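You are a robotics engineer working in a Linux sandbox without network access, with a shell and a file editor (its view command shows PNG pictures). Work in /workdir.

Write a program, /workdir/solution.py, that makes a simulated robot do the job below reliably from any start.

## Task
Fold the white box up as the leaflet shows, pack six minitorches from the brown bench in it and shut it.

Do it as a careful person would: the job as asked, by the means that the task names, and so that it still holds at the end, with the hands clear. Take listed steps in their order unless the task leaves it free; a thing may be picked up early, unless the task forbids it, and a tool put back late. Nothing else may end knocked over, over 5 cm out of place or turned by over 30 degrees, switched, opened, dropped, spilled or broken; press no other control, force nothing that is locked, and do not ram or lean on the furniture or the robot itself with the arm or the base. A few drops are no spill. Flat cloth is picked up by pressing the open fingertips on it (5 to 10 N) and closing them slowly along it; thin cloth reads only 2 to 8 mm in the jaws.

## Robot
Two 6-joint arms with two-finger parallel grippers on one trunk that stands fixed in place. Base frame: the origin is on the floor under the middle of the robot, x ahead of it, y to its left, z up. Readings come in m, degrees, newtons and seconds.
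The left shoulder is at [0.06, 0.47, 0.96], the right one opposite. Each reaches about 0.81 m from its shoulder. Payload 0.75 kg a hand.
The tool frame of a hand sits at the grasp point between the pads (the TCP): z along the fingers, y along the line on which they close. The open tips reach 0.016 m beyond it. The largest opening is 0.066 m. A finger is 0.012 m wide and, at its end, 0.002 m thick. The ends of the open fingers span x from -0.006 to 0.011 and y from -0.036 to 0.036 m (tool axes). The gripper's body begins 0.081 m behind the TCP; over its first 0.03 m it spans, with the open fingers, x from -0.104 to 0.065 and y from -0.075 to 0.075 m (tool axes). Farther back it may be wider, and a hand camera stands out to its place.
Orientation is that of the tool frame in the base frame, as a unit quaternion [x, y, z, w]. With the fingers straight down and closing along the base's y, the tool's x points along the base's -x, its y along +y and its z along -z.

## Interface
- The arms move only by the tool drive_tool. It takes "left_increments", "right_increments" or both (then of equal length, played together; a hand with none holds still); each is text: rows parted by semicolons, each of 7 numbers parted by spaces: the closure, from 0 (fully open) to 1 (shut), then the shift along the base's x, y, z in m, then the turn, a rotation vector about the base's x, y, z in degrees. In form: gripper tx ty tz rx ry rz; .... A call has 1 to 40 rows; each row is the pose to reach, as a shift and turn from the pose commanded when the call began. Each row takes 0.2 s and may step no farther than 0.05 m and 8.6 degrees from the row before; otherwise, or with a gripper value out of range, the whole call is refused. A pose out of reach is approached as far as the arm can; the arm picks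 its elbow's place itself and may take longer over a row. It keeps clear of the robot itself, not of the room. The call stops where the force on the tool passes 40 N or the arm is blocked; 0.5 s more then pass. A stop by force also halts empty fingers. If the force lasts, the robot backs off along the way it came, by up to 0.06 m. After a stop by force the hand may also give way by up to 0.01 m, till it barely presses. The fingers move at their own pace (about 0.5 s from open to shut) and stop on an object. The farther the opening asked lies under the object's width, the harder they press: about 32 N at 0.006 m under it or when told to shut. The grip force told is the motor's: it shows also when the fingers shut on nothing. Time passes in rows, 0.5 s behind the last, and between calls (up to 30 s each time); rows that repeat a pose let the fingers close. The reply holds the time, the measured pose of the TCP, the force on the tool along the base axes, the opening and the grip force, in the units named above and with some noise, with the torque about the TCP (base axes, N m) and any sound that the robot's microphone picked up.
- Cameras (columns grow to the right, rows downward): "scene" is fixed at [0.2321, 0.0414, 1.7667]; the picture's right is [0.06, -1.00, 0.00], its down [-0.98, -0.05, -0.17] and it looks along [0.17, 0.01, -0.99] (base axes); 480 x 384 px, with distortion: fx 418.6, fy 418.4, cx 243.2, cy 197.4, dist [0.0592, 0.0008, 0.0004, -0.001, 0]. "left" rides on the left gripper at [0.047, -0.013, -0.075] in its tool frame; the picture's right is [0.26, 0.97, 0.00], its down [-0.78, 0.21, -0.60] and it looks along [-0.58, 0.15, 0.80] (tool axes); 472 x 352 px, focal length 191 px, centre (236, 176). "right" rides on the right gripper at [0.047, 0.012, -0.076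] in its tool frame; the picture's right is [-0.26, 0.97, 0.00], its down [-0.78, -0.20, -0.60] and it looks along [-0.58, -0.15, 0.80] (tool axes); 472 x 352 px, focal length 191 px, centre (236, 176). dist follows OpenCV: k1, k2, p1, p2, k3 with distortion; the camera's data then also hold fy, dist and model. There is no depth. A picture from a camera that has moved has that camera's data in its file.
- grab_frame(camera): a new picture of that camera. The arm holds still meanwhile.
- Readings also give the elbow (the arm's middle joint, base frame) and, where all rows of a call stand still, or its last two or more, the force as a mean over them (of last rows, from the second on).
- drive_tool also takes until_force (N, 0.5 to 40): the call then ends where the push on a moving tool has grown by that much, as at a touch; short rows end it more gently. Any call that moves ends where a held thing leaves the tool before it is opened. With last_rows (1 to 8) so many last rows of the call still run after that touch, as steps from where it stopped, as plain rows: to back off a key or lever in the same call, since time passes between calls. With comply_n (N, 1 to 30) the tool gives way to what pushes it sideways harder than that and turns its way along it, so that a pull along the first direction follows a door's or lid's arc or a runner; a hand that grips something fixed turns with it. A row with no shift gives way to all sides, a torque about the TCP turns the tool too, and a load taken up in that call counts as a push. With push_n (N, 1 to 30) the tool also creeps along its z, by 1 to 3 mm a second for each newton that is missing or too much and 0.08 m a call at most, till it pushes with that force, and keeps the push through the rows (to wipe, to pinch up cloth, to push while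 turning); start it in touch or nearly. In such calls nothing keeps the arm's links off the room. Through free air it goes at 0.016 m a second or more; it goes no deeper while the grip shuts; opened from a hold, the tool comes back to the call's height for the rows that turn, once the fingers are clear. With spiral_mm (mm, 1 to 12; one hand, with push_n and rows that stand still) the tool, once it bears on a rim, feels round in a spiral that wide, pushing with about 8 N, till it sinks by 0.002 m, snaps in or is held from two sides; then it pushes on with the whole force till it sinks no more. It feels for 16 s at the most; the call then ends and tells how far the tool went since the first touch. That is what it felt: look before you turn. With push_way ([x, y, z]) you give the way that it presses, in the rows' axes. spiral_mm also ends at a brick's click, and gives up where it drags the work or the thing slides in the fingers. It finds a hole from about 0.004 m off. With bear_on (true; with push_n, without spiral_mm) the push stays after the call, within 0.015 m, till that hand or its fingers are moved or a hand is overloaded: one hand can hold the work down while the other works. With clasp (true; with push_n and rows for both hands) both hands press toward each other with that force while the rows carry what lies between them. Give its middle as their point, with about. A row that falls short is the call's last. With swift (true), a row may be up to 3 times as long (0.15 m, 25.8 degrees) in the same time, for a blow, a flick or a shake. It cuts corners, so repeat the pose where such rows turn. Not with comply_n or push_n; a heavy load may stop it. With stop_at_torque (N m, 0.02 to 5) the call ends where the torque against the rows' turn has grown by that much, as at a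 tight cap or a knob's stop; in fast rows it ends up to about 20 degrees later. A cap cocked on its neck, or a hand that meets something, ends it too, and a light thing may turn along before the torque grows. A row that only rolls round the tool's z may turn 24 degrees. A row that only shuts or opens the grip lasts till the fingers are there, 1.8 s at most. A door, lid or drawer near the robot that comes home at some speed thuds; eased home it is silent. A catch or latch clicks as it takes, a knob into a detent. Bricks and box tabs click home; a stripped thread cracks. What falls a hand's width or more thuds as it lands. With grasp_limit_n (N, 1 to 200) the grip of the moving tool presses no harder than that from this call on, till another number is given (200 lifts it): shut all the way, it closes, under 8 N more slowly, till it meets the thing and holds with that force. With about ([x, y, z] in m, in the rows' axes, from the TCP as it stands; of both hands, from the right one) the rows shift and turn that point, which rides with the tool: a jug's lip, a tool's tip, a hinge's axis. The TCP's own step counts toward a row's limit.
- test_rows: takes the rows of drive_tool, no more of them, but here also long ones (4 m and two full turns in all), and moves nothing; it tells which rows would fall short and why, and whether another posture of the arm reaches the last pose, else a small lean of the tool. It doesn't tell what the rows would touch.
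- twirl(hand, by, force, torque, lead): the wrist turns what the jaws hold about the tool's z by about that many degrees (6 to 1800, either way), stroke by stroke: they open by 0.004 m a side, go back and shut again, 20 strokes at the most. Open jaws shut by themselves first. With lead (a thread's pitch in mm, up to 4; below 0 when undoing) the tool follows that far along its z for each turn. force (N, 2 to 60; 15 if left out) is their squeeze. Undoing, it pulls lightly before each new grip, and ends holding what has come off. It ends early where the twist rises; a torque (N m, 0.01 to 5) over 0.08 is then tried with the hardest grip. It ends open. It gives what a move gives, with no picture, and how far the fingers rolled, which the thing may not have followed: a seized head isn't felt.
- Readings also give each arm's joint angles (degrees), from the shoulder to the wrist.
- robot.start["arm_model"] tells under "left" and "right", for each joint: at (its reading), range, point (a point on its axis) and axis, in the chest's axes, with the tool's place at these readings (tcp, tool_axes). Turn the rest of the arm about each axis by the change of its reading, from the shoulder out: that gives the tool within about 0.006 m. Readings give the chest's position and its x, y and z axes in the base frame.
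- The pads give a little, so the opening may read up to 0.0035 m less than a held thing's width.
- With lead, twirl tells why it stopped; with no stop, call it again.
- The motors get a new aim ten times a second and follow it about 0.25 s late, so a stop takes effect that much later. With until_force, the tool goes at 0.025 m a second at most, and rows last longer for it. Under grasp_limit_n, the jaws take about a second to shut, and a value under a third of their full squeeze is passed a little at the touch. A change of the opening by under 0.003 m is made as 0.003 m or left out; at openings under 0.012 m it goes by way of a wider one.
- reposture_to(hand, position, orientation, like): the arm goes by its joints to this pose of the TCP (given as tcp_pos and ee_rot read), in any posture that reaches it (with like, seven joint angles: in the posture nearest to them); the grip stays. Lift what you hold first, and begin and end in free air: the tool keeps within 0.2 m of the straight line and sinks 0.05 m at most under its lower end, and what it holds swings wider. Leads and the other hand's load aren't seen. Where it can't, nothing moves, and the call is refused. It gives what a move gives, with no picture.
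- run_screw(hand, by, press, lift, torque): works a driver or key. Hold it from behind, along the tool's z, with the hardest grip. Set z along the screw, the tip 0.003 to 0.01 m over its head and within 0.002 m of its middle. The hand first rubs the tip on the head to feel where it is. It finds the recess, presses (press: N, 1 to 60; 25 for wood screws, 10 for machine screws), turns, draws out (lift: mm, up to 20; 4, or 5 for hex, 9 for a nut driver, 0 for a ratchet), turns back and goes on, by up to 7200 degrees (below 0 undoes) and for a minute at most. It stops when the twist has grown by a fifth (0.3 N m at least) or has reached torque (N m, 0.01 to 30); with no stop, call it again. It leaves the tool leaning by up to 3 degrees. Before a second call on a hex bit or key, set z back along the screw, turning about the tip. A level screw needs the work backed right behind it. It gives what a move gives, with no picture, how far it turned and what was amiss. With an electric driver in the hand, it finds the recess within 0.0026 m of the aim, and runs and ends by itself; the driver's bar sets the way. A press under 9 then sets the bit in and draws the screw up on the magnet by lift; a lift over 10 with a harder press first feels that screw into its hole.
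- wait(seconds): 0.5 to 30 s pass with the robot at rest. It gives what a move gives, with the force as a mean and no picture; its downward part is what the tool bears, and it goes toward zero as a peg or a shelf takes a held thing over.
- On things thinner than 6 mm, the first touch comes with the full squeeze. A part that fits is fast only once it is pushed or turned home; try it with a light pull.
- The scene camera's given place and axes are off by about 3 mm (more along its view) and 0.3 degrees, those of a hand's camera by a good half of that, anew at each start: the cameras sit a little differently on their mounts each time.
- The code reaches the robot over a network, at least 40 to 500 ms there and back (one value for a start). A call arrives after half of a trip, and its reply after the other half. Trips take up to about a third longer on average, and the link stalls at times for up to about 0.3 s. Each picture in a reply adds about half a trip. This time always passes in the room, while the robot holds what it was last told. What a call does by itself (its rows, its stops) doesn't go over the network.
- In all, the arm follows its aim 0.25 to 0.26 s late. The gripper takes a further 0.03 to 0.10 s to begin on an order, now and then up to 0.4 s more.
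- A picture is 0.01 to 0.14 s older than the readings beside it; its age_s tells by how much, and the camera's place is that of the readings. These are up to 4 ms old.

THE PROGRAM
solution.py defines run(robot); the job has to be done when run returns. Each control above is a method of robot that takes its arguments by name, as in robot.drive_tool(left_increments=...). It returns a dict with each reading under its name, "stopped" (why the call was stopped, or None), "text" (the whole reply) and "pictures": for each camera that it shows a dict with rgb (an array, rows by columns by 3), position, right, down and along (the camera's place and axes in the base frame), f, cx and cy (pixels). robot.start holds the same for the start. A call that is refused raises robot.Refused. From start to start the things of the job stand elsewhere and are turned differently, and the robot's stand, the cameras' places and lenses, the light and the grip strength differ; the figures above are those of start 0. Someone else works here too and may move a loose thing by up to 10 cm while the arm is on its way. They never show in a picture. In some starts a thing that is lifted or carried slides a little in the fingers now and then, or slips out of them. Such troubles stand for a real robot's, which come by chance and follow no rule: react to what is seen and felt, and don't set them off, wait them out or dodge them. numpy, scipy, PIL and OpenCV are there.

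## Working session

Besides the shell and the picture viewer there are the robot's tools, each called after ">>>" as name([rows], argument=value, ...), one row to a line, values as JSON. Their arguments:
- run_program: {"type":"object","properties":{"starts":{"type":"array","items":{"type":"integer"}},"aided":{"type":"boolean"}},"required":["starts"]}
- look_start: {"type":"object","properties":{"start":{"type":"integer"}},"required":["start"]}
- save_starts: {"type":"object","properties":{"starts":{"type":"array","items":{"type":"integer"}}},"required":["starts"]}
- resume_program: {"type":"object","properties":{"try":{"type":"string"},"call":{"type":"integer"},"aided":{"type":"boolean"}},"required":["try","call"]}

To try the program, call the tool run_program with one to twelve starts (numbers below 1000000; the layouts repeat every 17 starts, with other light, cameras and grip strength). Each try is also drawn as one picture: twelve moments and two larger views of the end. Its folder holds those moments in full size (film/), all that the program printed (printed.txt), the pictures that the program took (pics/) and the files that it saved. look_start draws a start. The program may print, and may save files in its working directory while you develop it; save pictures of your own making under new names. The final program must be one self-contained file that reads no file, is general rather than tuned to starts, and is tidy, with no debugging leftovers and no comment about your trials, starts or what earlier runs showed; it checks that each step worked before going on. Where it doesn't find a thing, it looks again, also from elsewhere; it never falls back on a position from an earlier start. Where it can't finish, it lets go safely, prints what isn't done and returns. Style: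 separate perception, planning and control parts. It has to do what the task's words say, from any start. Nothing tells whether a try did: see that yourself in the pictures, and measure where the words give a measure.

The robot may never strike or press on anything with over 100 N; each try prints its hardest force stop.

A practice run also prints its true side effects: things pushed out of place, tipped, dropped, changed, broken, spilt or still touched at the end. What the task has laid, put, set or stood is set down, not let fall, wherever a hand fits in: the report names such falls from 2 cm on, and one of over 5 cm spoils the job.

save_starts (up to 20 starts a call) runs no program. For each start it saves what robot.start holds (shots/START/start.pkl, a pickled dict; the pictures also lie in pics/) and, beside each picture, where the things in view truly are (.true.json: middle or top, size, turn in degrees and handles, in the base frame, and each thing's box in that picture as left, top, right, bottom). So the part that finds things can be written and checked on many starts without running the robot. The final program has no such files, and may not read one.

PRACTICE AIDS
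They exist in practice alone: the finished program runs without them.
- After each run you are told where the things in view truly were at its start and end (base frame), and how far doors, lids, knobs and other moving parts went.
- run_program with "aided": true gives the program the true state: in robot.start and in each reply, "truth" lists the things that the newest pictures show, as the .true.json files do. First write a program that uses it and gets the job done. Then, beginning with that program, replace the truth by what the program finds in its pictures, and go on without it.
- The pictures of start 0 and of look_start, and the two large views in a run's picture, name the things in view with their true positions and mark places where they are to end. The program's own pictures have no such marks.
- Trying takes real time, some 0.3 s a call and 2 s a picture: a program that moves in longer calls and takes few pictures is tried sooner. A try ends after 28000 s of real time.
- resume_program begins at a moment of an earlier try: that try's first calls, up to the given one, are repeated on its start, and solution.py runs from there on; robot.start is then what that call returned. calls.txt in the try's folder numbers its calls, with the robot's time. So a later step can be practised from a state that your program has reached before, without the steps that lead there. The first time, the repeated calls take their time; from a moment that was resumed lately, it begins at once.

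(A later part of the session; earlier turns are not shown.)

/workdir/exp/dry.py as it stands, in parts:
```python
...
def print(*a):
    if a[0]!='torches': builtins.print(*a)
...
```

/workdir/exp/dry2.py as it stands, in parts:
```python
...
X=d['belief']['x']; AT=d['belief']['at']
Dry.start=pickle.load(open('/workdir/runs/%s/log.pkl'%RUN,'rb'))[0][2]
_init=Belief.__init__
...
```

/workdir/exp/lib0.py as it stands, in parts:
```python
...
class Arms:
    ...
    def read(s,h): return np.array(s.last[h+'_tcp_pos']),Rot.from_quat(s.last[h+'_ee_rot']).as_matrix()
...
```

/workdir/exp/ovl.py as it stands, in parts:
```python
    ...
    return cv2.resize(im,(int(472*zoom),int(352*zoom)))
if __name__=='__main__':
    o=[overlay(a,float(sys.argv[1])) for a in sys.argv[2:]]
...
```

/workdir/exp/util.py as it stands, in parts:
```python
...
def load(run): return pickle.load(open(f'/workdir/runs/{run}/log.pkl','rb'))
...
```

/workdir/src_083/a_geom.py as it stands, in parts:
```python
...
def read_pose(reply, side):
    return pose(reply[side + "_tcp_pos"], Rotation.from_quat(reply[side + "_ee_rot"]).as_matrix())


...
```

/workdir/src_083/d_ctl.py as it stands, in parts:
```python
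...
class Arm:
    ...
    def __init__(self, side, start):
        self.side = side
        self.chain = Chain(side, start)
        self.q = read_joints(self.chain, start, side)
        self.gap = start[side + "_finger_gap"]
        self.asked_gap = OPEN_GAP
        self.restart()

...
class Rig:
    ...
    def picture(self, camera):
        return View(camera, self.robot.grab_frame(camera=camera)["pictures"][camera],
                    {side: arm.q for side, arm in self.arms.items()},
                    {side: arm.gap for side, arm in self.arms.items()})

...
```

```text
truly, at the start (base frame, m): white box middle [0.492, 0.245, 0.741], turned -20.0 degrees; minitorch middle [0.541, 0.003, 0.749], turned 2.0 degrees; white box inside top [0.493, 0.246, 0.743], turned -20.0 degrees; minitorch middle [0.641, -0.084, 0.749], turned 27.0 degrees; minitorch middle [0.382, -0.16, 0.749], turned 14.0 degrees; minitorch middle [0.535, -0.083, 0.749], turned 31.0 degrees; minitorch middle [0.493, -0.17, 0.749], turned -2.0 degrees; minitorch middle [0.373, -0.078, 0.749], turned -11.0 degrees; white box left front ear middle [0.336, 0.182, 0.741], turned to -0.0 degrees (shut 90.0, open 0.0); white box inner wall middle [0.436, 0.09, 0.741], turned to -0.0 degrees (shut 90.0, open 0.0); white box wall top middle [0.445, 0.115, 0.741], turned to -0.0 degrees (shut 90.0, open 0.0); white box front wall middle [0.454, 0.141, 0.741], turned to -0.0 degrees (shut 90.0, open 0.0); white box left side middle [0.374, 0.288, 0.741], turned to 0.0 degrees (shut 90.0, open 0.0); white box right front ear middle [0.572, 0.096, 0.741], turned to -0.0 degrees (shut 90.0, open 0.0); white box left back ear middle [0.412, 0.391, 0.741], turned to 0.0 degrees (shut 90.0, open 0.0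); white box right side middle [0.61, 0.202, 0.741], turned to 0.0 degrees (shut 90.0, open 0.0)
truly, at the end (base frame, m): white box middle [0.338, 0.117, 0.741], turned 0.0 degrees; minitorch middle [0.295, 0.161, 0.752], turned 0.0 degrees; white box inside top [0.338, 0.118, 0.743], turned 0.0 degrees; minitorch middle [0.379, 0.163, 0.752], turned 1.0 degrees; minitorch middle [0.379, 0.121, 0.752], turned 0.0 degrees; minitorch middle [0.293, 0.119, 0.752], turned -1.0 degrees; minitorch middle [0.38, 0.079, 0.752], turned 0.0 degrees; minitorch middle [0.297, 0.078, 0.752], turned -1.0 degrees; white box lid flap middle [0.338, 0.374, 0.878], turned to 69.1 degrees (shut 90.0, open 0.0); white box left lid wing middle [0.241, 0.304, 0.83], turned to 89.5 degrees (shut 90.0, open 0.0); white box lid middle [0.338, 0.311, 0.813], turned to 1.6 degrees (shut 90.0, open 0.0); white box right lid wing middle [0.435, 0.304, 0.83], turned to 89.5 degrees (shut 90.0, open 0.0); white box back wall middle [0.338, 0.224, 0.754], turned to 32.5 degrees (shut 90.0, open 0.0); white box left back ear middle [0.263, 0.199, 0.766], turned to 90.9 degrees (shut 90.0, open 0.0)
truly, parts that move: white box left front ear turns from 90 (shut) to 0 (open) degrees: -0 at the start, -0.1 to 139.9 on the way, 89.6 at the end; white box inner wall turns from 90 (shut) to 0 (open) degrees: -0 at the start, -0 to 108.9 on the way, 93 at the end; white box wall top turns from 90 (shut) to 0 (open) degrees: -0 at the start, -0.2 to 96.7 on the way, 86.1 at the end; white box front wall turns from 90 (shut) to 0 (open) degrees: -0 at the start, -1.1 to 91.7 on the way, 89.4 at the end; white box left side turns from 90 (shut) to 0 (open) degrees: 0 at the start, 0 to 116.2 on the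 way, 89 at the end; white box right front ear turns from 90 (shut) to 0 (open) degrees: -0 at the start, -0.3 to 140.7 on the way, 89.6 at the end; white box left back ear turns from 90 (shut) to 0 (open) degrees: 0 at the start, 0 to 160.2 on the way, 90.9 at the end; white box right side turns from 90 (shut) to 0 (open) degrees: 0 at the start, 0 to 118.5 on the way, 89 at the end
The end

start 125: the program ran to its end; ended at 1159 s after 395 calls; force stops 0; side effects: none; picture: runs/086_start125/film.png
truly, at the start (base frame, m): white box middle [0.413, 0.16, 0.741], turned 14.0 degrees; minitorch middle [0.306, -0.113, 0.749], turned 7.0 degrees; white box inside top [0.413, 0.162, 0.743], turned 14.0 degrees; minitorch middle [0.457, -0.189, 0.749], turned -4.0 degrees; minitorch middle [0.467, -0.099, 0.749], turned -6.0 degrees; minitorch middle [0.567, -0.158, 0.749], turned 15.0 degrees; minitorch middle [0.607, -0.085, 0.749], turned 6.0 degrees; minitorch middle [0.346, -0.174, 0.749], turned 18.0 degrees; white box left side middle [0.291, 0.13, 0.741], turned to 0.0 degrees (shut 90.0, open 0.0); white box left front ear middle [0.318, 0.021, 0.741], turned to -0.0 degrees (shut 90.0, open 0.0); white box left back ear middle [0.265, 0.237, 0.741], turned to 0.0 degrees (shut 90.0, open 0.0); white box inner wall middle [0.453, 0.0, 0.741], turned to -0.0 degrees (shut 90.0, open 0.0); white box front wall middle [0.44, 0.052, 0.741], turned to -0.0 degrees (shut 90.0, open 0.0); white box wall top middle [0.446, 0.026, 0.741], turned to -0.0 degrees (shut 90.0, open 0.0); white box back wall middle [0.386, 0.268, 0.741], turned to -0.0 degrees (shut 90.0, open 0.0); white box left lid wing middle [0.248, 0.345, 0.741],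 turned to 0.0 degrees (shut 90.0, open 0.0)
truly, at the end (base frame, m): white box middle [0.336, 0.119, 0.741], turned 0.0 degrees; minitorch middle [0.377, 0.165, 0.752], turned 1.0 degrees; white box inside top [0.336, 0.121, 0.743], turned 0.0 degrees; minitorch middle [0.293, 0.163, 0.752], turned 0.0 degrees; minitorch middle [0.376, 0.124, 0.752], turned 1.0 degrees; minitorch middle [0.29, 0.123, 0.752], turned -2.0 degrees; minitorch middle [0.375, 0.081, 0.752], turned 1.0 degrees; minitorch middle [0.295, 0.08, 0.752], turned 0.0 degrees; white box lid flap middle [0.336, 0.381, 0.872], turned to 69.5 degrees (shut 90.0, open 0.0); white box left lid wing middle [0.239, 0.309, 0.827], turned to 89.2 degrees (shut 90.0, open 0.0); white box lid middle [0.336, 0.316, 0.81], turned to 1.2 degrees (shut 90.0, open 0.0); white box right lid wing middle [0.433, 0.309, 0.827], turned to 89.9 degrees (shut 90.0, open 0.0); white box back wall middle [0.336, 0.227, 0.754], turned to 31.0 degrees (shut 90.0, open 0.0); white box left back ear middle [0.261, 0.203, 0.766], turned to 90.4 degrees (shut 90.0, open 0.0); black plug middle [0.492, 0.73, 0.746], turned -90.0 degrees
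truly, parts that move: white box left side turns from 90 (shut) to 0 (open) degrees: 0 at the start, 0 to 116.1 on the way, 89.1 at the end; white box left front ear turns from 90 (shut) to 0 (open) degrees: -0 at the start, -0.3 to 139.9 on the way, 89.6 at the end; white box left back ear turns from 90 (shut) to 0 (open) degrees: 0 at the start, 0 to 160.6 on the way, 90.4 at the end; white box inner wall turns from 90 (shut) to 0 (open) degrees: -0 at the start, -0 to 108 on the way, 92.3 at the end; white box front wall turns from 90 (shut) to 0 (open) degrees: -0 at the start, -0.5 to 91.6 on the way, 89.4 at the end; white box wall top turns from 90 (shut) to 0 (open) degrees: -0 at the start, -0.2 to 97.6 on the way, 86.8 at the end; white box back wall turns from 90 (shut) to 0 (open) degrees: -0 at the start, -0.4 to 35.8 on the way, 31 at the end; white box left lid wing turns from 90 (shut) to 0 (open) degrees: 0 at the start, -0.4 to 157.9 on the way, 89.2 at the end
! not seen 0.025
The end

start 126: the program ran to its end; ended at 1136 s after 398 calls; force stops 0; side effects: none; picture: runs/086_start126/film.png
truly, at the start (base frame, m): white box middle [0.4, 0.202, 0.741], turned -13.0 degrees; minitorch middle [0.35, -0.117, 0.749], turned 9.0 degrees; white box inside top [0.4, 0.203, 0.743], turned -13.0 degrees; minitorch middle [0.563, -0.013, 0.749], turned 2.0 degrees; minitorch middle [0.567, -0.07, 0.749], turned 5.0 degrees; minitorch middle [0.319, -0.021, 0.749], turned 3.0 degrees; minitorch middle [0.436, -0.061, 0.749], turned 3.0 degrees; minitorch middle [0.468, -0.149, 0.749], turned 1.0 degrees; white box front wall middle [0.375, 0.094, 0.741], turned to -0.0 degrees (shut 90.0, open 0.0); white box left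 side middle [0.277, 0.23, 0.741], turned to 0.0 degrees (shut 90.0, open 0.0); white box wall top middle [0.369, 0.067, 0.741], turned to -0.0 degrees (shut 90.0, open 0.0); white box back wall middle [0.424, 0.31, 0.741], turned to -0.0 degrees (shut 90.0, open 0.0); white box left front ear middle [0.253, 0.12, 0.741], turned to -0.0 degrees (shut 90.0, open 0.0); white box inner wall middle [0.363, 0.041, 0.741], turned to -0.0 degrees (shut 90.0, open 0.0); white box right side middle [0.522, 0.174, 0.741], turned to 0.0 degrees (shut 90.0, open 0.0); white box right front ear middle [0.497, 0.064, 0.741], turned to -0.0 degrees (shut 90.0, open 0.0)
truly, at the end (base frame, m): white box middle [0.341, 0.12, 0.741], turned 0.0 degrees; minitorch middle [0.303, 0.166, 0.752], turned 0.0 degrees; white box inside top [0.341, 0.122, 0.743], turned 0.0 degrees; minitorch middle [0.385, 0.167, 0.752], turned 1.0 degrees; minitorch middle [0.384, 0.126, 0.752], turned 0.0 degrees; minitorch middle [0.301, 0.122, 0.752], turned 0.0 degrees; minitorch middle [0.384, 0.083, 0.752], turned 2.0 degrees; minitorch middle [0.3, 0.082, 0.752], turned 1.0 degrees; white box lid flap middle [0.34, 0.381, 0.875], turned to 69.4 degrees (shut 90.0, open 0.0); white box left lid wing middle [0.243, 0.309, 0.829], turned to 89.4 degrees (shut 90.0, open 0.0); white box lid middle [0.341, 0.316, 0.811], turned to 0.9 degrees (shut 90.0, open 0.0); white box right lid wing middle [0.438, 0.309, 0.829], turned to 89.6 degrees (shut 90.0, open 0.0); white box back wall middle [0.341, 0.228, 0.754], turned to 32.0 degrees (shut 90.0, open 0.0); white box left back ear middle [0.266, 0.204, 0.766], turned to 89.4 degrees (shut 90.0, open 0.0)
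truly, parts that move: white box front wall turns from 90 (shut) to 0 (open) degrees: -0 at the start, -0.9 to 91.6 on the way, 89.4 at the end; white box left side turns from 90 (shut) to 0 (open) degrees: 0 at the start, 0 to 115.4 on the way, 89 at the end; white box wall top turns from 90 (shut) to 0 (open) degrees: -0 at the start, -0.2 to 97.4 on the way, 85.9 at the end; white box back wall turns from 90 (shut) to 0 (open) degrees: -0 at the start, -0.2 to 35.6 on the way, 32 at the end; white box left front ear turns from 90 (shut) to 0 (open) degrees: -0 at the start, -0.4 to 139.4 on the way, 89.6 at the end; white box inner wall turns from 90 (shut) to 0 (open) degrees: -0 at the start, -0 to 108.8 on the way, 93.2 at the end; white box right side turns from 90 (shut) to 0 (open) degrees: 0 at the start, 0 to 117.3 on the way, 89 at the end; white box right front ear turns from 90 (shut) to 0 (open) degrees: -0 at the start, -0.6 to 139.6 on the way, 89.6 at the end
The end

start 127: the program ran to its end; ended at 1062 s after 425 calls; force stops 0; side effects: none; picture: runs/086_start127/film.png
truly, at the start (base frame, m): white box middle [0.447, 0.112, 0.741], turned 9.0 degrees; minitorch middle [0.315, -0.227, 0.749], turned -3.0 degrees; white box inside top [0.447, 0.113, 0.743], turned 9.0 degrees; minitorch middle [0.605, -0.206, 0.749], turned -24.0 degrees; minitorch middle [0.589, -0.129, 0.749], turned -2.0 degrees; minitorch middle [0.439, -0.246, 0.749], turned 16.0 degrees; minitorch middle [0.467, -0.144, 0.749], turned -22.0 degrees; minitorch middle [0.323, -0.162, 0.749], turned 8.0 degrees; white box left front ear middle [0.342, -0.02, 0.741], turned to -0.0 degrees (shut 90.0, open 0.0); white box left side middle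 [0.323, 0.091, 0.741], turned to 0.0 degrees (shut 90.0, open 0.0); white box front wall middle [0.465, 0.002, 0.741], turned to -0.0 degrees (shut 90.0, open 0.0); white box wall top middle [0.47, -0.025, 0.741], turned to -0.0 degrees (shut 90.0, open 0.0); white box inner wall middle [0.474, -0.051, 0.741], turned to -0.0 degrees (shut 90.0, open 0.0); white box left back ear middle [0.305, 0.2, 0.741], turned to 0.0 degrees (shut 90.0, open 0.0); white box back wall middle [0.429, 0.221, 0.741], turned to -0.0 degrees (shut 90.0, open 0.0); white box right front ear middle [0.589, 0.021, 0.741], turned to -0.0 degrees (shut 90.0, open 0.0)
truly, at the end (base frame, m): white box middle [0.338, 0.118, 0.741], turned 1.0 degrees; minitorch middle [0.379, 0.164, 0.752], turned 1.0 degrees; white box inside top [0.338, 0.12, 0.743], turned 1.0 degrees; minitorch middle [0.296, 0.163, 0.752], turned 1.0 degrees; minitorch middle [0.378, 0.124, 0.752], turned 1.0 degrees; minitorch middle [0.294, 0.122, 0.752], turned 1.0 degrees; minitorch middle [0.38, 0.082, 0.752], turned 1.0 degrees; minitorch middle [0.296, 0.078, 0.752], turned 0.0 degrees; white box lid flap middle [0.335, 0.374, 0.88], turned to 68.7 degrees (shut 90.0, open 0.0); white box left lid wing middle [0.239, 0.303, 0.831], turned to 89.6 degrees (shut 90.0, open 0.0); white box lid middle [0.336, 0.312, 0.814], turned to 2.0 degrees (shut 90.0, open 0.0); white box right lid wing middle [0.433, 0.305, 0.831], turned to 89.6 degrees (shut 90.0, open 0.0); black plug middle [0.492, 0.68, 0.746], turned -90.0 degrees; white box back wall middle [0.337, 0.225, 0.755], turned to 32.8 degrees (shut 90.0, open 0.0); white box left back ear middle [0.262, 0.2, 0.766], turned to 90.7 degrees (shut 90.0, open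 0.0)
truly, parts that move: white box left front ear turns from 90 (shut) to 0 (open) degrees: -0 at the start, -0.1 to 139.7 on the way, 89.6 at the end; white box left side turns from 90 (shut) to 0 (open) degrees: 0 at the start, 0 to 115.8 on the way, 89.1 at the end; white box front wall turns from 90 (shut) to 0 (open) degrees: -0 at the start, -0.7 to 91.6 on the way, 89.4 at the end; white box wall top turns from 90 (shut) to 0 (open) degrees: -0 at the start, -0.2 to 97.2 on the way, 87.4 at the end; white box inner wall turns from 90 (shut) to 0 (open) degrees: -0 at the start, -0 to 107.7 on the way, 91.7 at the end; white box left back ear turns from 90 (shut) to 0 (open) degrees: 0 at the start, 0 to 160.5 on the way, 90.7 at the end; white box back wall turns from 90 (shut) to 0 (open) degrees: -0 at the start, -0.5 to 35.4 on the way, 32.8 at the end; white box right front ear turns from 90 (shut) to 0 (open) degrees: -0 at the start, -0.7 to 139.9 on the way, 89.6 at the end
! not seen 0.015
The end

start 128: the program ran to its end; ended at 1289 s after 445 calls; force stops 0; side effects: none; picture: runs/086_start128/film.png
truly, at the start (base frame, m): white box middle [0.363, 0.215, 0.741], turned 1.0 degrees; minitorch middle [0.407, -0.172, 0.749], turned 22.0 degrees; white box inside top [0.363, 0.217, 0.743], turned 1.0 degrees; minitorch middle [0.415, -0.083, 0.749], turned 14.0 degrees; minitorch middle [0.29, -0.018, 0.749], turned 13.0 degrees; minitorch middle [0.516, -0.168, 0.749], turned 2.0 degrees; minitorch middle [0.304, -0.121, 0.749], turned -11.0 degrees; minitorch middle [0.53, -0.027, 0.749], turned 30.0 degrees; white box front wall middle [0.365, 0.104, 0.741], turned to -0.0 degrees (shut 90.0, open 0.0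); white box wall top middle [0.365, 0.077, 0.741], turned to -0.0 degrees (shut 90.0, open 0.0); white box right side middle [0.489, 0.217, 0.741], turned to 0.0 degrees (shut 90.0, open 0.0); white box inner wall middle [0.365, 0.05, 0.741], turned to -0.0 degrees (shut 90.0, open 0.0); white box right front ear middle [0.49, 0.104, 0.741], turned to -0.0 degrees (shut 90.0, open 0.0); white box left side middle [0.237, 0.213, 0.741], turned to 0.0 degrees (shut 90.0, open 0.0); white box back wall middle [0.361, 0.326, 0.741], turned to -0.0 degrees (shut 90.0, open 0.0); white box left front ear middle [0.239, 0.101, 0.741], turned to -0.0 degrees (shut 90.0, open 0.0)
truly, at the end (base frame, m): white box middle [0.342, 0.123, 0.741], turned 0.0 degrees; minitorch middle [0.385, 0.166, 0.752], turned 2.0 degrees; white box inside top [0.342, 0.124, 0.743], turned 0.0 degrees; minitorch middle [0.3, 0.166, 0.752], turned 0.0 degrees; minitorch middle [0.385, 0.127, 0.752], turned 0.0 degrees; minitorch middle [0.302, 0.126, 0.752], turned 0.0 degrees; minitorch middle [0.386, 0.085, 0.752], turned 0.0 degrees; minitorch middle [0.304, 0.084, 0.752], turned -1.0 degrees; white box lid flap middle [0.34, 0.378, 0.881], turned to 68.8 degrees (shut 90.0, open 0.0); white box left lid wing middle [0.243, 0.307, 0.832], turned to 89.6 degrees (shut 90.0, open 0.0); white box lid middle [0.34, 0.316, 0.815], turned to 1.9 degrees (shut 90.0, open 0.0); white box right lid wing middle [0.437, 0.309, 0.832], turned to 89.7 degrees (shut 90.0, open 0.0); black plug middle [0.441, 0.73, 0.746], turned -90.0 degrees; white box back wall middle [0.341, 0.23, 0.755], turned to 33.3 degrees (shut 90.0, open 0.0); white box left back ear middle [0.266, 0.205, 0.766], turned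 to 91.6 degrees (shut 90.0, open 0.0)
truly, parts that move: white box front wall turns from 90 (shut) to 0 (open) degrees: -0 at the start, -1.4 to 91.5 on the way, 89.4 at the end; white box wall top turns from 90 (shut) to 0 (open) degrees: -0 at the start, -0.2 to 96.8 on the way, 86.4 at the end; white box right side turns from 90 (shut) to 0 (open) degrees: 0 at the start, 0 to 121.1 on the way, 89 at the end; white box inner wall turns from 90 (shut) to 0 (open) degrees: -0 at the start, -0 to 108.8 on the way, 92.7 at the end; white box right front ear turns from 90 (shut) to 0 (open) degrees: -0 at the start, -0.5 to 140.1 on the way, 89.6 at the end; white box left side turns from 90 (shut) to 0 (open) degrees: 0 at the start, 0 to 116.1 on the way, 89 at the end; white box back wall turns from 90 (shut) to 0 (open) degrees: -0 at the start, -0.2 to 35.6 on the way, 33.3 at the end; white box left front ear turns from 90 (shut) to 0 (open) degrees: -0 at the start, -0.1 to 140.2 on the way, 89.6 at the end
A mishap (pack six torches): the box is not seen where it was.
The end

start 129: the program ran to its end; ended at 1162 s after 397 calls; force stops 0; side effects: none; picture: runs/086_start129/film.png
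truly, at the start (base frame, m): white box middle [0.441, 0.169, 0.741], turned -2.0 degrees; minitorch middle [0.594, -0.131, 0.749], turned -19.0 degrees; white box inside top [0.441, 0.17, 0.743], turned -2.0 degrees; minitorch middle [0.325, -0.145, 0.749], turned 14.0 degrees; minitorch middle [0.563, -0.066, 0.749], turned -7.0 degrees; minitorch middle [0.319, -0.052, 0.749], turned 4.0 degrees; minitorch middle [0.415, -0.06, 0.749], turned -1.0 degrees; minitorch middle [0.456, -0.12, 0.749], turned 10.0 degrees; white box left side middle [0.316, 0.174, 0.741], turned to 0.0 degrees (shut 90.0, open 0.0); white box left front ear middle [0.311, 0.061, 0.741], turned to -0.0 degrees (shut 90.0, open 0.0); white box front wall middle [0.437, 0.058, 0.741], turned to -0.0 degrees (shut 90.0, open 0.0); white box left back ear middle [0.32, 0.284, 0.741], turned to 0.0 degrees (shut 90.0, open 0.0); white box wall top middle [0.436, 0.031, 0.741], turned to -0.0 degrees (shut 90.0, open 0.0); white box inner wall middle [0.435, 0.004, 0.741], turned to -0.0 degrees (shut 90.0, open 0.0); white box back wall middle [0.446, 0.279, 0.741], turned to -0.0 degrees (shut 90.0, open 0.0); white box right side middle [0.567, 0.164, 0.741], turned to 0.0 degrees (shut 90.0, open 0.0)
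truly, at the end (base frame, m): white box middle [0.345, 0.117, 0.741], turned 1.0 degrees; minitorch middle [0.385, 0.164, 0.752], turned 2.0 degrees; white box inside top [0.345, 0.118, 0.743], turned 1.0 degrees; minitorch middle [0.302, 0.161, 0.752], turned 2.0 degrees; minitorch middle [0.387, 0.122, 0.752], turned 1.0 degrees; minitorch middle [0.304, 0.121, 0.752], turned -1.0 degrees; minitorch middle [0.383, 0.079, 0.752], turned 2.0 degrees; minitorch middle [0.304, 0.075, 0.752], turned 0.0 degrees; white box lid flap middle [0.342, 0.375, 0.876], turned to 69.0 degrees (shut 90.0, open 0.0); white box left lid wing middle [0.245, 0.303, 0.829], turned to 89.3 degrees (shut 90.0, open 0.0); white box lid middle [0.342, 0.312, 0.812], turned to 1.4 degrees (shut 90.0, open 0.0); white box right lid wing middle [0.44, 0.305, 0.829], turned to 89.6 degrees (shut 90.0, open 0.0); white box back wall middle [0.344, 0.224, 0.754], turned to 32.2 degrees (shut 90.0, open 0.0); white box left back ear middle [0.269, 0.199, 0.766], turned to 90.7 degrees (shut 90.0, open 0.0)
truly, parts that move: white box left side turns from 90 (shut) to 0 (open) degrees: 0 at the start, 0 to 117.6 on the way, 89 at the end; white box left front ear turns from 90 (shut) to 0 (open) degrees: -0 at the start, -0.2 to 139.5 on the way, 89.6 at the end; white box front wall turns from 90 (shut) to 0 (open) degrees: -0 at the start, -1 to 91.6 on the way, 89.4 at the end; white box left back ear turns from 90 (shut) to 0 (open) degrees: 0 at the start, 0 to 160 on the way, 90.7 at the end; white box wall top turns from 90 (shut) to 0 (open) degrees: -0 at the start, -0.2 to 97.5 on the way, 86.9 at the end; white box inner wall turns from 90 (shut) to 0 (open) degrees: -0 at the start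, -0 to 108.2 on the way, 92.2 at the end; white box back wall turns from 90 (shut) to 0 (open) degrees: -0 at the start, -0.2 to 36.5 on the way, 32.2 at the end; white box right side turns from 90 (shut) to 0 (open) degrees: 0 at the start, 0 to 125.2 on the way, 89.6 at the end
! not seen 0.025
The end

start 130: the program ran to its end; ended at 1061 s after 406 calls; force stops 0; side effects: none; picture: runs/086_start130/film.png
truly, at the start (base frame, m): white box middle [0.45, 0.154, 0.741], turned 29.0 degrees; minitorch middle [0.326, -0.194, 0.749], turned 17.0 degrees; white box inside top [0.449, 0.155, 0.743], turned 29.0 degrees; minitorch middle [0.612, -0.125, 0.749], turned 14.0 degrees; minitorch middle [0.458, -0.099, 0.749], turned -7.0 degrees; minitorch middle [0.347, -0.081, 0.749], turned -14.0 degrees; minitorch middle [0.539, -0.238, 0.749], turned 18.0 degrees; minitorch middle [0.42, -0.189, 0.749], turned -1.0 degrees; white box left side middle [0.339, 0.094, 0.741], turned to 0.0 degrees (shut 90.0, open 0.0); white box left front ear middle [0.393, -0.005, 0.742], turned to -0.0 degrees (shut 90.0, open 0.0); white box left back ear middle [0.287, 0.191, 0.742], turned to 0.0 degrees (shut 90.0, open 0.0); white box front wall middle [0.503, 0.057, 0.742], turned to -0.0 degrees (shut 90.0, open 0.0); white box back wall middle [0.397, 0.251, 0.741], turned to 0.0 degrees (shut 90.0, open 0.0); white box wall top middle [0.516, 0.033, 0.742], turned to -0.0 degrees (shut 90.0, open 0.0); white box left lid wing middle [0.243, 0.291, 0.741], turned to 0.0 degrees (shut 90.0, open 0.0); white box inner wall middle [0.529, 0.009, 0.742], turned to -0.0 degrees (shut 90.0, open 0.0)
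truly, at the end (base frame, m): white box middle [0.337, 0.115, 0.741], turned 0.0 degrees; minitorch middle [0.379, 0.161, 0.752], turned 1.0 degrees; white box inside top [0.337, 0.117, 0.743], turned 0.0 degrees; minitorch middle [0.295, 0.16, 0.752], turned 0.0 degrees; minitorch middle [0.378, 0.119, 0.752], turned 0.0 degrees; minitorch middle [0.294, 0.118, 0.752], turned -2.0 degrees; minitorch middle [0.377, 0.078, 0.752], turned 0.0 degrees; minitorch middle [0.294, 0.077, 0.752], turned -1.0 degrees; white box lid flap middle [0.338, 0.376, 0.874], turned to 69.7 degrees (shut 90.0, open 0.0); white box left lid wing middle [0.24, 0.305, 0.828], turned to 89.2 degrees (shut 90.0, open 0.0); white box lid middle [0.338, 0.312, 0.811], turned to 1.6 degrees (shut 90.0, open 0.0); white box right lid wing middle [0.435, 0.304, 0.828], turned to 89.5 degrees (shut 90.0, open 0.0); black plug middle [0.492, 0.68, 0.746], turned -90.0 degrees; white box back wall middle [0.337, 0.223, 0.754], turned to 31.2 degrees (shut 90.0, open 0.0); white box left back ear middle [0.262, 0.199, 0.766], turned to 88.7 degrees (shut 90.0, open 0.0)
truly, parts that move: white box left side turns from 90 (shut) to 0 (open) degrees: 0 at the start, 0 to 123 on the way, 89.1 at the end; white box left front ear turns from 90 (shut) to 0 (open) degrees: -0 at the start, -0 to 140.1 on the way, 89.6 at the end; white box left back ear turns from 90 (shut) to 0 (open) degrees: 0 at the start, 0 to 159.6 on the way, 88.7 at the end; white box front wall turns from 90 (shut) to 0 (open) degrees: -0 at the start, -0.7 to 91.5 on the way, 89.4 at the end; white box back wall turns from 90 (shut) to 0 (open) degrees: 0 at the start, -0.5 to 35.8 on the way, 31.2 at the end; white box wall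 top turns from 90 (shut) to 0 (open) degrees: -0 at the start, -0.2 to 96.9 on the way, 87 at the end; white box left lid wing turns from 90 (shut) to 0 (open) degrees: 0 at the start, -0.1 to 158.2 on the way, 89.2 at the end; white box inner wall turns from 90 (shut) to 0 (open) degrees: -0 at the start, -0 to 108.7 on the way, 92.2 at the end
! not seen 0.015
The end

start 131: the program ran to its end; ended at 1068 s after 425 calls; force stops 0; side effects: none; picture: runs/086_start131/film.png
truly, at the start (base frame, m): white box middle [0.415, 0.083, 0.741], turned -16.0 degrees; minitorch middle [0.431, -0.276, 0.749], turned -9.0 degrees; white box inside top [0.415, 0.084, 0.743], turned -16.0 degrees; minitorch middle [0.624, -0.267, 0.749], turned -19.0 degrees; minitorch middle [0.582, -0.098, 0.749], turned -10.0 degrees; minitorch middle [0.359, -0.198, 0.749], turned 4.0 degrees; minitorch middle [0.334, -0.263, 0.749], turned -19.0 degrees; minitorch middle [0.461, -0.193, 0.749], turned 4.0 degrees; white box front wall middle [0.384, -0.024, 0.741], turned to -0.0 degrees (shut 90.0, open 0.0); white box left side middle [0.294, 0.118, 0.741], turned to 0.0 degrees (shut 90.0, open 0.0); white box left front ear middle [0.263, 0.01, 0.741], turned to -0.0 degrees (shut 90.0, open 0.0); white box wall top middle [0.376, -0.05, 0.741], turned to -0.0 degrees (shut 90.0, open 0.0); white box inner wall middle [0.368, -0.076, 0.741], turned to -0.0 degrees (shut 90.0, open 0.0); white box back wall middle [0.446, 0.189, 0.741], turned to -0.0 degrees (shut 90.0, open 0.0); white box left back ear middle [0.326, 0.224, 0.741], turned to 0.0 degrees (shut 90.0, open 0.0); white box right side middle [0.536, 0.047, 0.741], turned to 0.0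 degrees (shut 90.0, open 0.0)
truly, at the end (base frame, m): white box middle [0.34, 0.121, 0.741], turned 0.0 degrees; minitorch middle [0.384, 0.165, 0.752], turned 0.0 degrees; white box inside top [0.34, 0.123, 0.743], turned 0.0 degrees; minitorch middle [0.298, 0.164, 0.752], turned 0.0 degrees; minitorch middle [0.383, 0.127, 0.752], turned 0.0 degrees; minitorch middle [0.296, 0.126, 0.752], turned -2.0 degrees; minitorch middle [0.382, 0.085, 0.752], turned -1.0 degrees; minitorch middle [0.299, 0.081, 0.752], turned -2.0 degrees; white box lid flap middle [0.339, 0.378, 0.879], turned to 68.6 degrees (shut 90.0, open 0.0); white box left lid wing middle [0.242, 0.307, 0.831], turned to 89.2 degrees (shut 90.0, open 0.0); white box lid middle [0.339, 0.316, 0.814], turned to 1.5 degrees (shut 90.0, open 0.0); white box right lid wing middle [0.436, 0.308, 0.831], turned to 89.2 degrees (shut 90.0, open 0.0); black plug middle [0.492, 0.63, 0.746], turned -90.0 degrees; white box back wall middle [0.34, 0.228, 0.755], turned to 32.9 degrees (shut 90.0, open 0.0); white box left back ear middle [0.265, 0.204, 0.766], turned to 90.5 degrees (shut 90.0, open 0.0)
truly, parts that move: white box front wall turns from 90 (shut) to 0 (open) degrees: -0 at the start, -0.8 to 91.6 on the way, 89.4 at the end; white box left side turns from 90 (shut) to 0 (open) degrees: 0 at the start, 0 to 116.7 on the way, 89 at the end; white box left front ear turns from 90 (shut) to 0 (open) degrees: -0 at the start, -0.2 to 139.9 on the way, 89.6 at the end; white box wall top turns from 90 (shut) to 0 (open) degrees: -0 at the start, -0.2 to 97.8 on the way, 86.8 at the end; white box inner wall turns from 90 (shut) to 0 (open) degrees: -0 at the start, -0 to 107.2 on the way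, 92.3 at the end; white box back wall turns from 90 (shut) to 0 (open) degrees: -0 at the start, -0.4 to 36.1 on the way, 32.9 at the end; white box left back ear turns from 90 (shut) to 0 (open) degrees: 0 at the start, 0 to 160.4 on the way, 90.5 at the end; white box right side turns from 90 (shut) to 0 (open) degrees: 0 at the start, 0 to 122.6 on the way, 89 at the end
The end

start 132: the program ran to its end; ended at 1939 s after 748 calls; force stops 0; side effects: none; picture: runs/086_start132/film.png
truly, at the start (base frame, m): white box middle [0.459, 0.209, 0.741], turned -22.0 degrees; minitorch middle [0.317, -0.107, 0.749], turned -26.0 degrees; white box inside top [0.46, 0.21, 0.743], turned -22.0 degrees; minitorch middle [0.354, -0.184, 0.749], turned 15.0 degrees; minitorch middle [0.544, -0.228, 0.749], turned -25.0 degrees; minitorch middle [0.448, -0.166, 0.749], turned 18.0 degrees; minitorch middle [0.49, -0.068, 0.749], turned -1.0 degrees; minitorch middle [0.545, -0.153, 0.749], turned 12.0 degrees; white box left front ear middle [0.301, 0.152, 0.741], turned to -0.0 degrees (shut 90.0, open 0.0); white box front wall middle [0.417, 0.106, 0.741], turned to -0.0 degrees (shut 90.0, open 0.0); white box wall top middle [0.407, 0.081, 0.741], turned to -0.0 degrees (shut 90.0, open 0.0); white box inner wall middle [0.397, 0.056, 0.741], turned to -0.0 degrees (shut 90.0, open 0.0); white box left side middle [0.343, 0.256, 0.741], turned to 0.0 degrees (shut 90.0, open 0.0); white box right front ear middle [0.533, 0.057, 0.741], turned to -0.0 degrees (shut 90.0, open 0.0); white box left back ear middle [0.385, 0.358, 0.741], turned to 0.0 degrees (shut 90.0, open 0.0); white box back wall middle [0.501, 0.311, 0.741],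 turned to -0.0 degrees (shut 90.0, open 0.0)
truly, at the end (base frame, m): white box middle [0.335, 0.114, 0.741], turned 0.0 degrees; minitorch middle [0.372, 0.159, 0.752], turned 1.0 degrees; white box inside top [0.335, 0.116, 0.743], turned 0.0 degrees; minitorch middle [0.297, 0.159, 0.752], turned -179.0 degrees; minitorch middle [0.368, 0.119, 0.752], turned 1.0 degrees; minitorch middle [0.293, 0.117, 0.752], turned 0.0 degrees; minitorch middle [0.375, 0.077, 0.752], turned 0.0 degrees; minitorch middle [0.294, 0.077, 0.752], turned 0.0 degrees; white box lid flap middle [0.335, 0.368, 0.883], turned to 68.7 degrees (shut 90.0, open 0.0); white box left lid wing middle [0.238, 0.298, 0.833], turned to 89.4 degrees (shut 90.0, open 0.0); white box lid middle [0.335, 0.307, 0.816], turned to 2.4 degrees (shut 90.0, open 0.0); white box right lid wing middle [0.432, 0.298, 0.833], turned to 89.6 degrees (shut 90.0, open 0.0); white box back wall middle [0.335, 0.221, 0.755], turned to 33.5 degrees (shut 90.0, open 0.0); white box left back ear middle [0.26, 0.197, 0.766], turned to 91.2 degrees (shut 90.0, open 0.0)
truly, parts that move: white box left front ear turns from 90 (shut) to 0 (open) degrees: -0 at the start, -0.1 to 139.8 on the way, 89.6 at the end; white box front wall turns from 90 (shut) to 0 (open) degrees: -0 at the start, -1.1 to 91.5 on the way, 89.4 at the end; white box wall top turns from 90 (shut) to 0 (open) degrees: -0 at the start, -0.2 to 96.6 on the way, 85.9 at the end; white box inner wall turns from 90 (shut) to 0 (open) degrees: -0 at the start, -0 to 108.1 on the way, 93.2 at the end; white box left side turns from 90 (shut) to 0 (open) degrees: 0 at the start, 0 to 117.3 on the way, 89 at the end; white box right front ear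 turns from 90 (shut) to 0 (open) degrees: -0 at the start, -0.5 to 140 on the way, 89.6 at the end; white box left back ear turns from 90 (shut) to 0 (open) degrees: 0 at the start, 0 to 160 on the way, 91.2 at the end; white box back wall turns from 90 (shut) to 0 (open) degrees: -0 at the start, -1.3 to 36 on the way, 33.5 at the end
! not seen 0.015
! not seen 0.015
! not seen 0.015
! not seen 0.015
! not seen 0.015
! not seen 0.015
! not seen 0.015
! not seen 0.015
! not seen 0.015
! not seen 0.015
! not seen 0.015
! not seen 0.015
! not seen 0.015
! not seen 0.015
! not seen 0.015
! not seen 0.015
! not seen 0.015
! not seen 0.015
! not seen 0.015
! not seen 0.015
! not seen 0.015
! not seen 0.015
A mishap (pack six torches): the torches do not all stay in the box.
! not seen 0.015
The end
```

```bash
cd /workdir && python3 - <<'E'
import glob,re,numpy as np
for d in sorted(glob.glob('runs/086_*')):
    L=open(d+'/trace.txt').read().split('\n')
    o=[]
    for l in L:
        if l.startswith('SPOT 0.015'):
            v=eval(l.split(' ',3)[3]); 
            v=min(v,key=lambda e:np.hypot(*e[0])) if v else None
            o.append('%s%s'%(l.split()[2][0], '(%.0f %.0f a%.0f%s)'%(*v[0],v[1],'' if v[2] else ' part') if v else '-'))
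    print(d[-3:],' '.join(o))
E
grep -n "gripped" runs/086_start132/trace.txt | cut -c1-80
```

```text
124 l(-0 -1 a0) l(-0 -0 a0) r(-0 -1 a1 part) r(0 0 a0) l(-0 -0 a0) r(0 0 a0) l(-0 0 a0) r(-0 0 a0) r(0 -0 a0) l(-1 -0 a1) r(-1 1 a2) l(0 0 a0)
125 r(-0 -0 a0) l(-0 -1 a2) l(1 -0 a0) r(1 -0 a0) l(-0 -0 a0) r(-1 0 a1) r(-0 -0 a0) l(-0 1 a0) r(2 0 a0)
126 r(0 0 a0) l(0 -0 a1) l(-0 -0 a1) r(-1 -0 a0) l(-0 0 a0) r(1 0 a0) r(-0 -0 a1) l(-0 -0 a0) r(-0 -0 a0)
127 r(0 0 a0) l(0 0 a0) r(0 0 a0) l(-0 -0 a0) r(0 0 a0) l(-0 0 a0) r- r(0 -0 a0) r(0 -0 a0) l(-0 0 a0) r(-0 0 a0)
128 r(0 0 a0) l(0 -0 a0) l(0 -0 a1) l(-0 -0 a0) r(0 1 a1) l(-0 -0 a0) r(0 0 a0) l(-1 1 a0) l(1 -0 a0) r(-0 1 a0) l(-0 -0 a0) r(0 0 a0)
129 l(-0 0 a0) l(-0 0 a0) r(1 -2 a1) l(-0 0 a0) r(-0 0 a0) r(2 1 a0) l(1 0 a0) r(-1 -1 a0)
130 l(-0 -0 a0) r(-0 -1 a0) l(0 0 a0) r(0 0 a0) l- l(0 0 a1) r(-0 1 a0) r(-0 0 a0) l(-0 -0 a0) r(0 0 a0)
131 r(-0 0 a1) l(0 -0 a0) r(0 -0 a0) l(0 -0 a0) r(1 -0 a0) l(-0 -0 a0) r(-1 0 a0) r(0 -0 a0) l(1 -0 a0) r(-0 0 a0)
132 l(2 -0 a0) l(-2 1 a0) r- r- r- r- r- r- r- r- r- r- r- r- r- r- r- r- r- r- r- r- r- r- r- r(-5 -0 a1) r(-0 0 a0) r(0 1 a0) l(1 -2 a0) r(-1 -1 a0)
133 l(-0 0 a0) r(0 0 a0) l(-0 1 a0) r(-0 0 a0) l(1 -0 a0) r(1 0 a0) r(-0 -0 a0) l(-0 0 a1) r(-0 0 a0)
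141 l(-1 -0 a0) l(0 -0 a0) r(0 0 a0) l(0 0 a0) r(0 0 a0) r(0 0 a0) l(-0 -0 a1) r(-2 1 a2) l(-0 -0 a0)
146 l(-0 -0 a0) l(-1 0 a0) r(1 -1 a2) l(-0 0 a0) r(1 0 a0) r(-0 0 a0) l(-0 1 a0) r(-0 -0 a0)
136:#286 869s gripped (38, -1) 14 l[ 166 -187   12] e[ 2 -2  0] g27.6/26 F4 |  
144:#305 916s gripped (15, -1) 7 l[ -10 -228    7] e[ 1  1 -2] g28.6/26 F4 |  
269:#658 1710s gripped (-30, 1) 0 r[ 127 -280    9] e[1 1 1] g27.9/26 F5 |  
277:#679 1760s gripped (0, 1) 0 r[  20 -301    5] e[-1  0  0] g27.6/26 F2 |  
285:#698 1814s gripped (0, -1) 0 r[ 210 -273    3] e[-2 -2 -2] g27.6/26 F3 |  
292:#718 1865s gripped (0, 1) 0 l[  39 -142    6] e[1 1 0] g27.6/26 F3 |  
300:#734 1904s gripped (0, -1) 0 r[ 209 -346    2] e[-2 -1 -3] g27.4/26 F5 |  
```

```bash
cd /workdir && cat > exp/last.py <<'E'
# last.py : collect (hover picture, last-look picture) pairs of runs
import sys,glob,pickle,numpy as np,cv2
def pairs(d):
    log=pickle.load(open(d+'/log.pkl','rb'))
    out=[];prev=None
    for n,k,r in log:
        if n=='grab_frame':
            c=k['camera']
            if c!='scene' and 0.041<r[c+'_finger_gap']<0.047 and prev and prev[0]==c and r[c+'_tcp_pos'][2]<0.81: out.append((c,prev[1],r))
            prev=(c,r)
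    return out
if __name__=='__main__':
    ims=[]
    for s,idx in (('132',(2,3,4,5,20,26,27,28)),('127',range(10)),('130',range(10))):
        P=pairs('runs/086_start'+s); print(s,len(P))
        for i in idx:
            if i<len(P):
                c,a,b=P[i]; im=b['pictures'][c]['rgb'][:260,100:380,::-1].copy(); cv2.putText(im,'%s/%d %s'%(s,i,c[0]),(5,250),0,0.6,(0,255,255),2); ims.append(im)
    while len(ims)%7: ims.append(ims[0]*0)
    cv2.imwrite('v/a.png',np.vstack([np.hstack(ims[k:k+7]) for k in range(0,len(ims),7)]))
E
python3 exp/last.py
```

```text
Traceback (most recent call last):
  File "/workdir/exp/last.py", line 15, in <module>
    P=pairs('runs/086_start'+s); print(s,len(P))
  File "/workdir/exp/last.py", line 9, in pairs
    if c!='scene' and 0.041<r[c+'_finger_gap']<0.047 and prev and prev[0]==c and r[c+'_tcp_pos'][2]<0.81: out.append((c,prev[1],r))
                            ~^^^^^^^^^^^^^^^^^
KeyError: 'right_finger_gap'
```

View /workdir/v/a.png

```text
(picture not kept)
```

```bash
cd /workdir && cat > exp/last.py <<'E'
# last.py : collect (hover picture, last-look picture) pairs of runs
import sys,glob,pickle,numpy as np,cv2
def pairs(d):
    log=pickle.load(open(d+'/log.pkl','rb'))
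    out=[];prev=None;st=None
    for n,k,r in log:
        if n=='note': continue
        if 'left_finger_gap' in r: st=r
        if n=='grab_frame':
            c=k['camera']
            if c!='scene' and 0.041<st[c+'_finger_gap']<0.047 and prev and prev[0]==c and st[c+'_tcp_pos'][2]<0.81 and prev[2][c+'_finger_gap']>0.06: out.append((c,prev[1],r,prev[2],st))
            prev=(c,r,st)
    return out
if __name__=='__main__':
    ims=[]
    for s,idx in (('132',(2,3,20,25)),('127',(6,7)),('130',(4,5))):
        P=pairs('runs/086_start'+s); print(s,len(P))
        for i in idx:
            c,a,b=P[i][:3]
            for r in (a,b):
                im=r['pictures'][c]['rgb'][...,::-1].copy(); cv2.putText(im,'%s/%d %s'%(s,i,c[0]),(5,340),0,0.8,(0,255,255),2); ims.append(im)
    cv2.imwrite('v/a.png',np.vstack([np.hstack(ims[k:k+4]) for k in range(0,len(ims),4)]))
E
python3 exp/last.py; grep "SPOT" runs/086_start132/trace.txt | sed -n '5,10p;49,54p'
```

```text
132 30
127 11
130 10
SPOT 0.025 right [([5.6, -1.5], np.float64(2.1), True)]
SPOT 0.015 right []
SPOT 0.025 right [([2.0, -0.7], np.float64(0.7), True)]
SPOT 0.015 right []
SPOT 0.025 right [([2.5, -0.8], np.float64(0.9), True)]
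SPOT 0.015 right []
SPOT 0.025 right [([4.9, -2.0], np.float64(3.0), True)]
SPOT 0.015 right []
SPOT 0.025 right [([6.2, -0.8], np.float64(2.7), True)]
SPOT 0.015 right [([-5.2, -0.1], np.float64(1.1), True)]
SPOT 0.025 right [([0.5, 1.6], np.float64(0.9), True)]
SPOT 0.015 right [([-0.0, 0.2], np.float64(0.1), True)]
```

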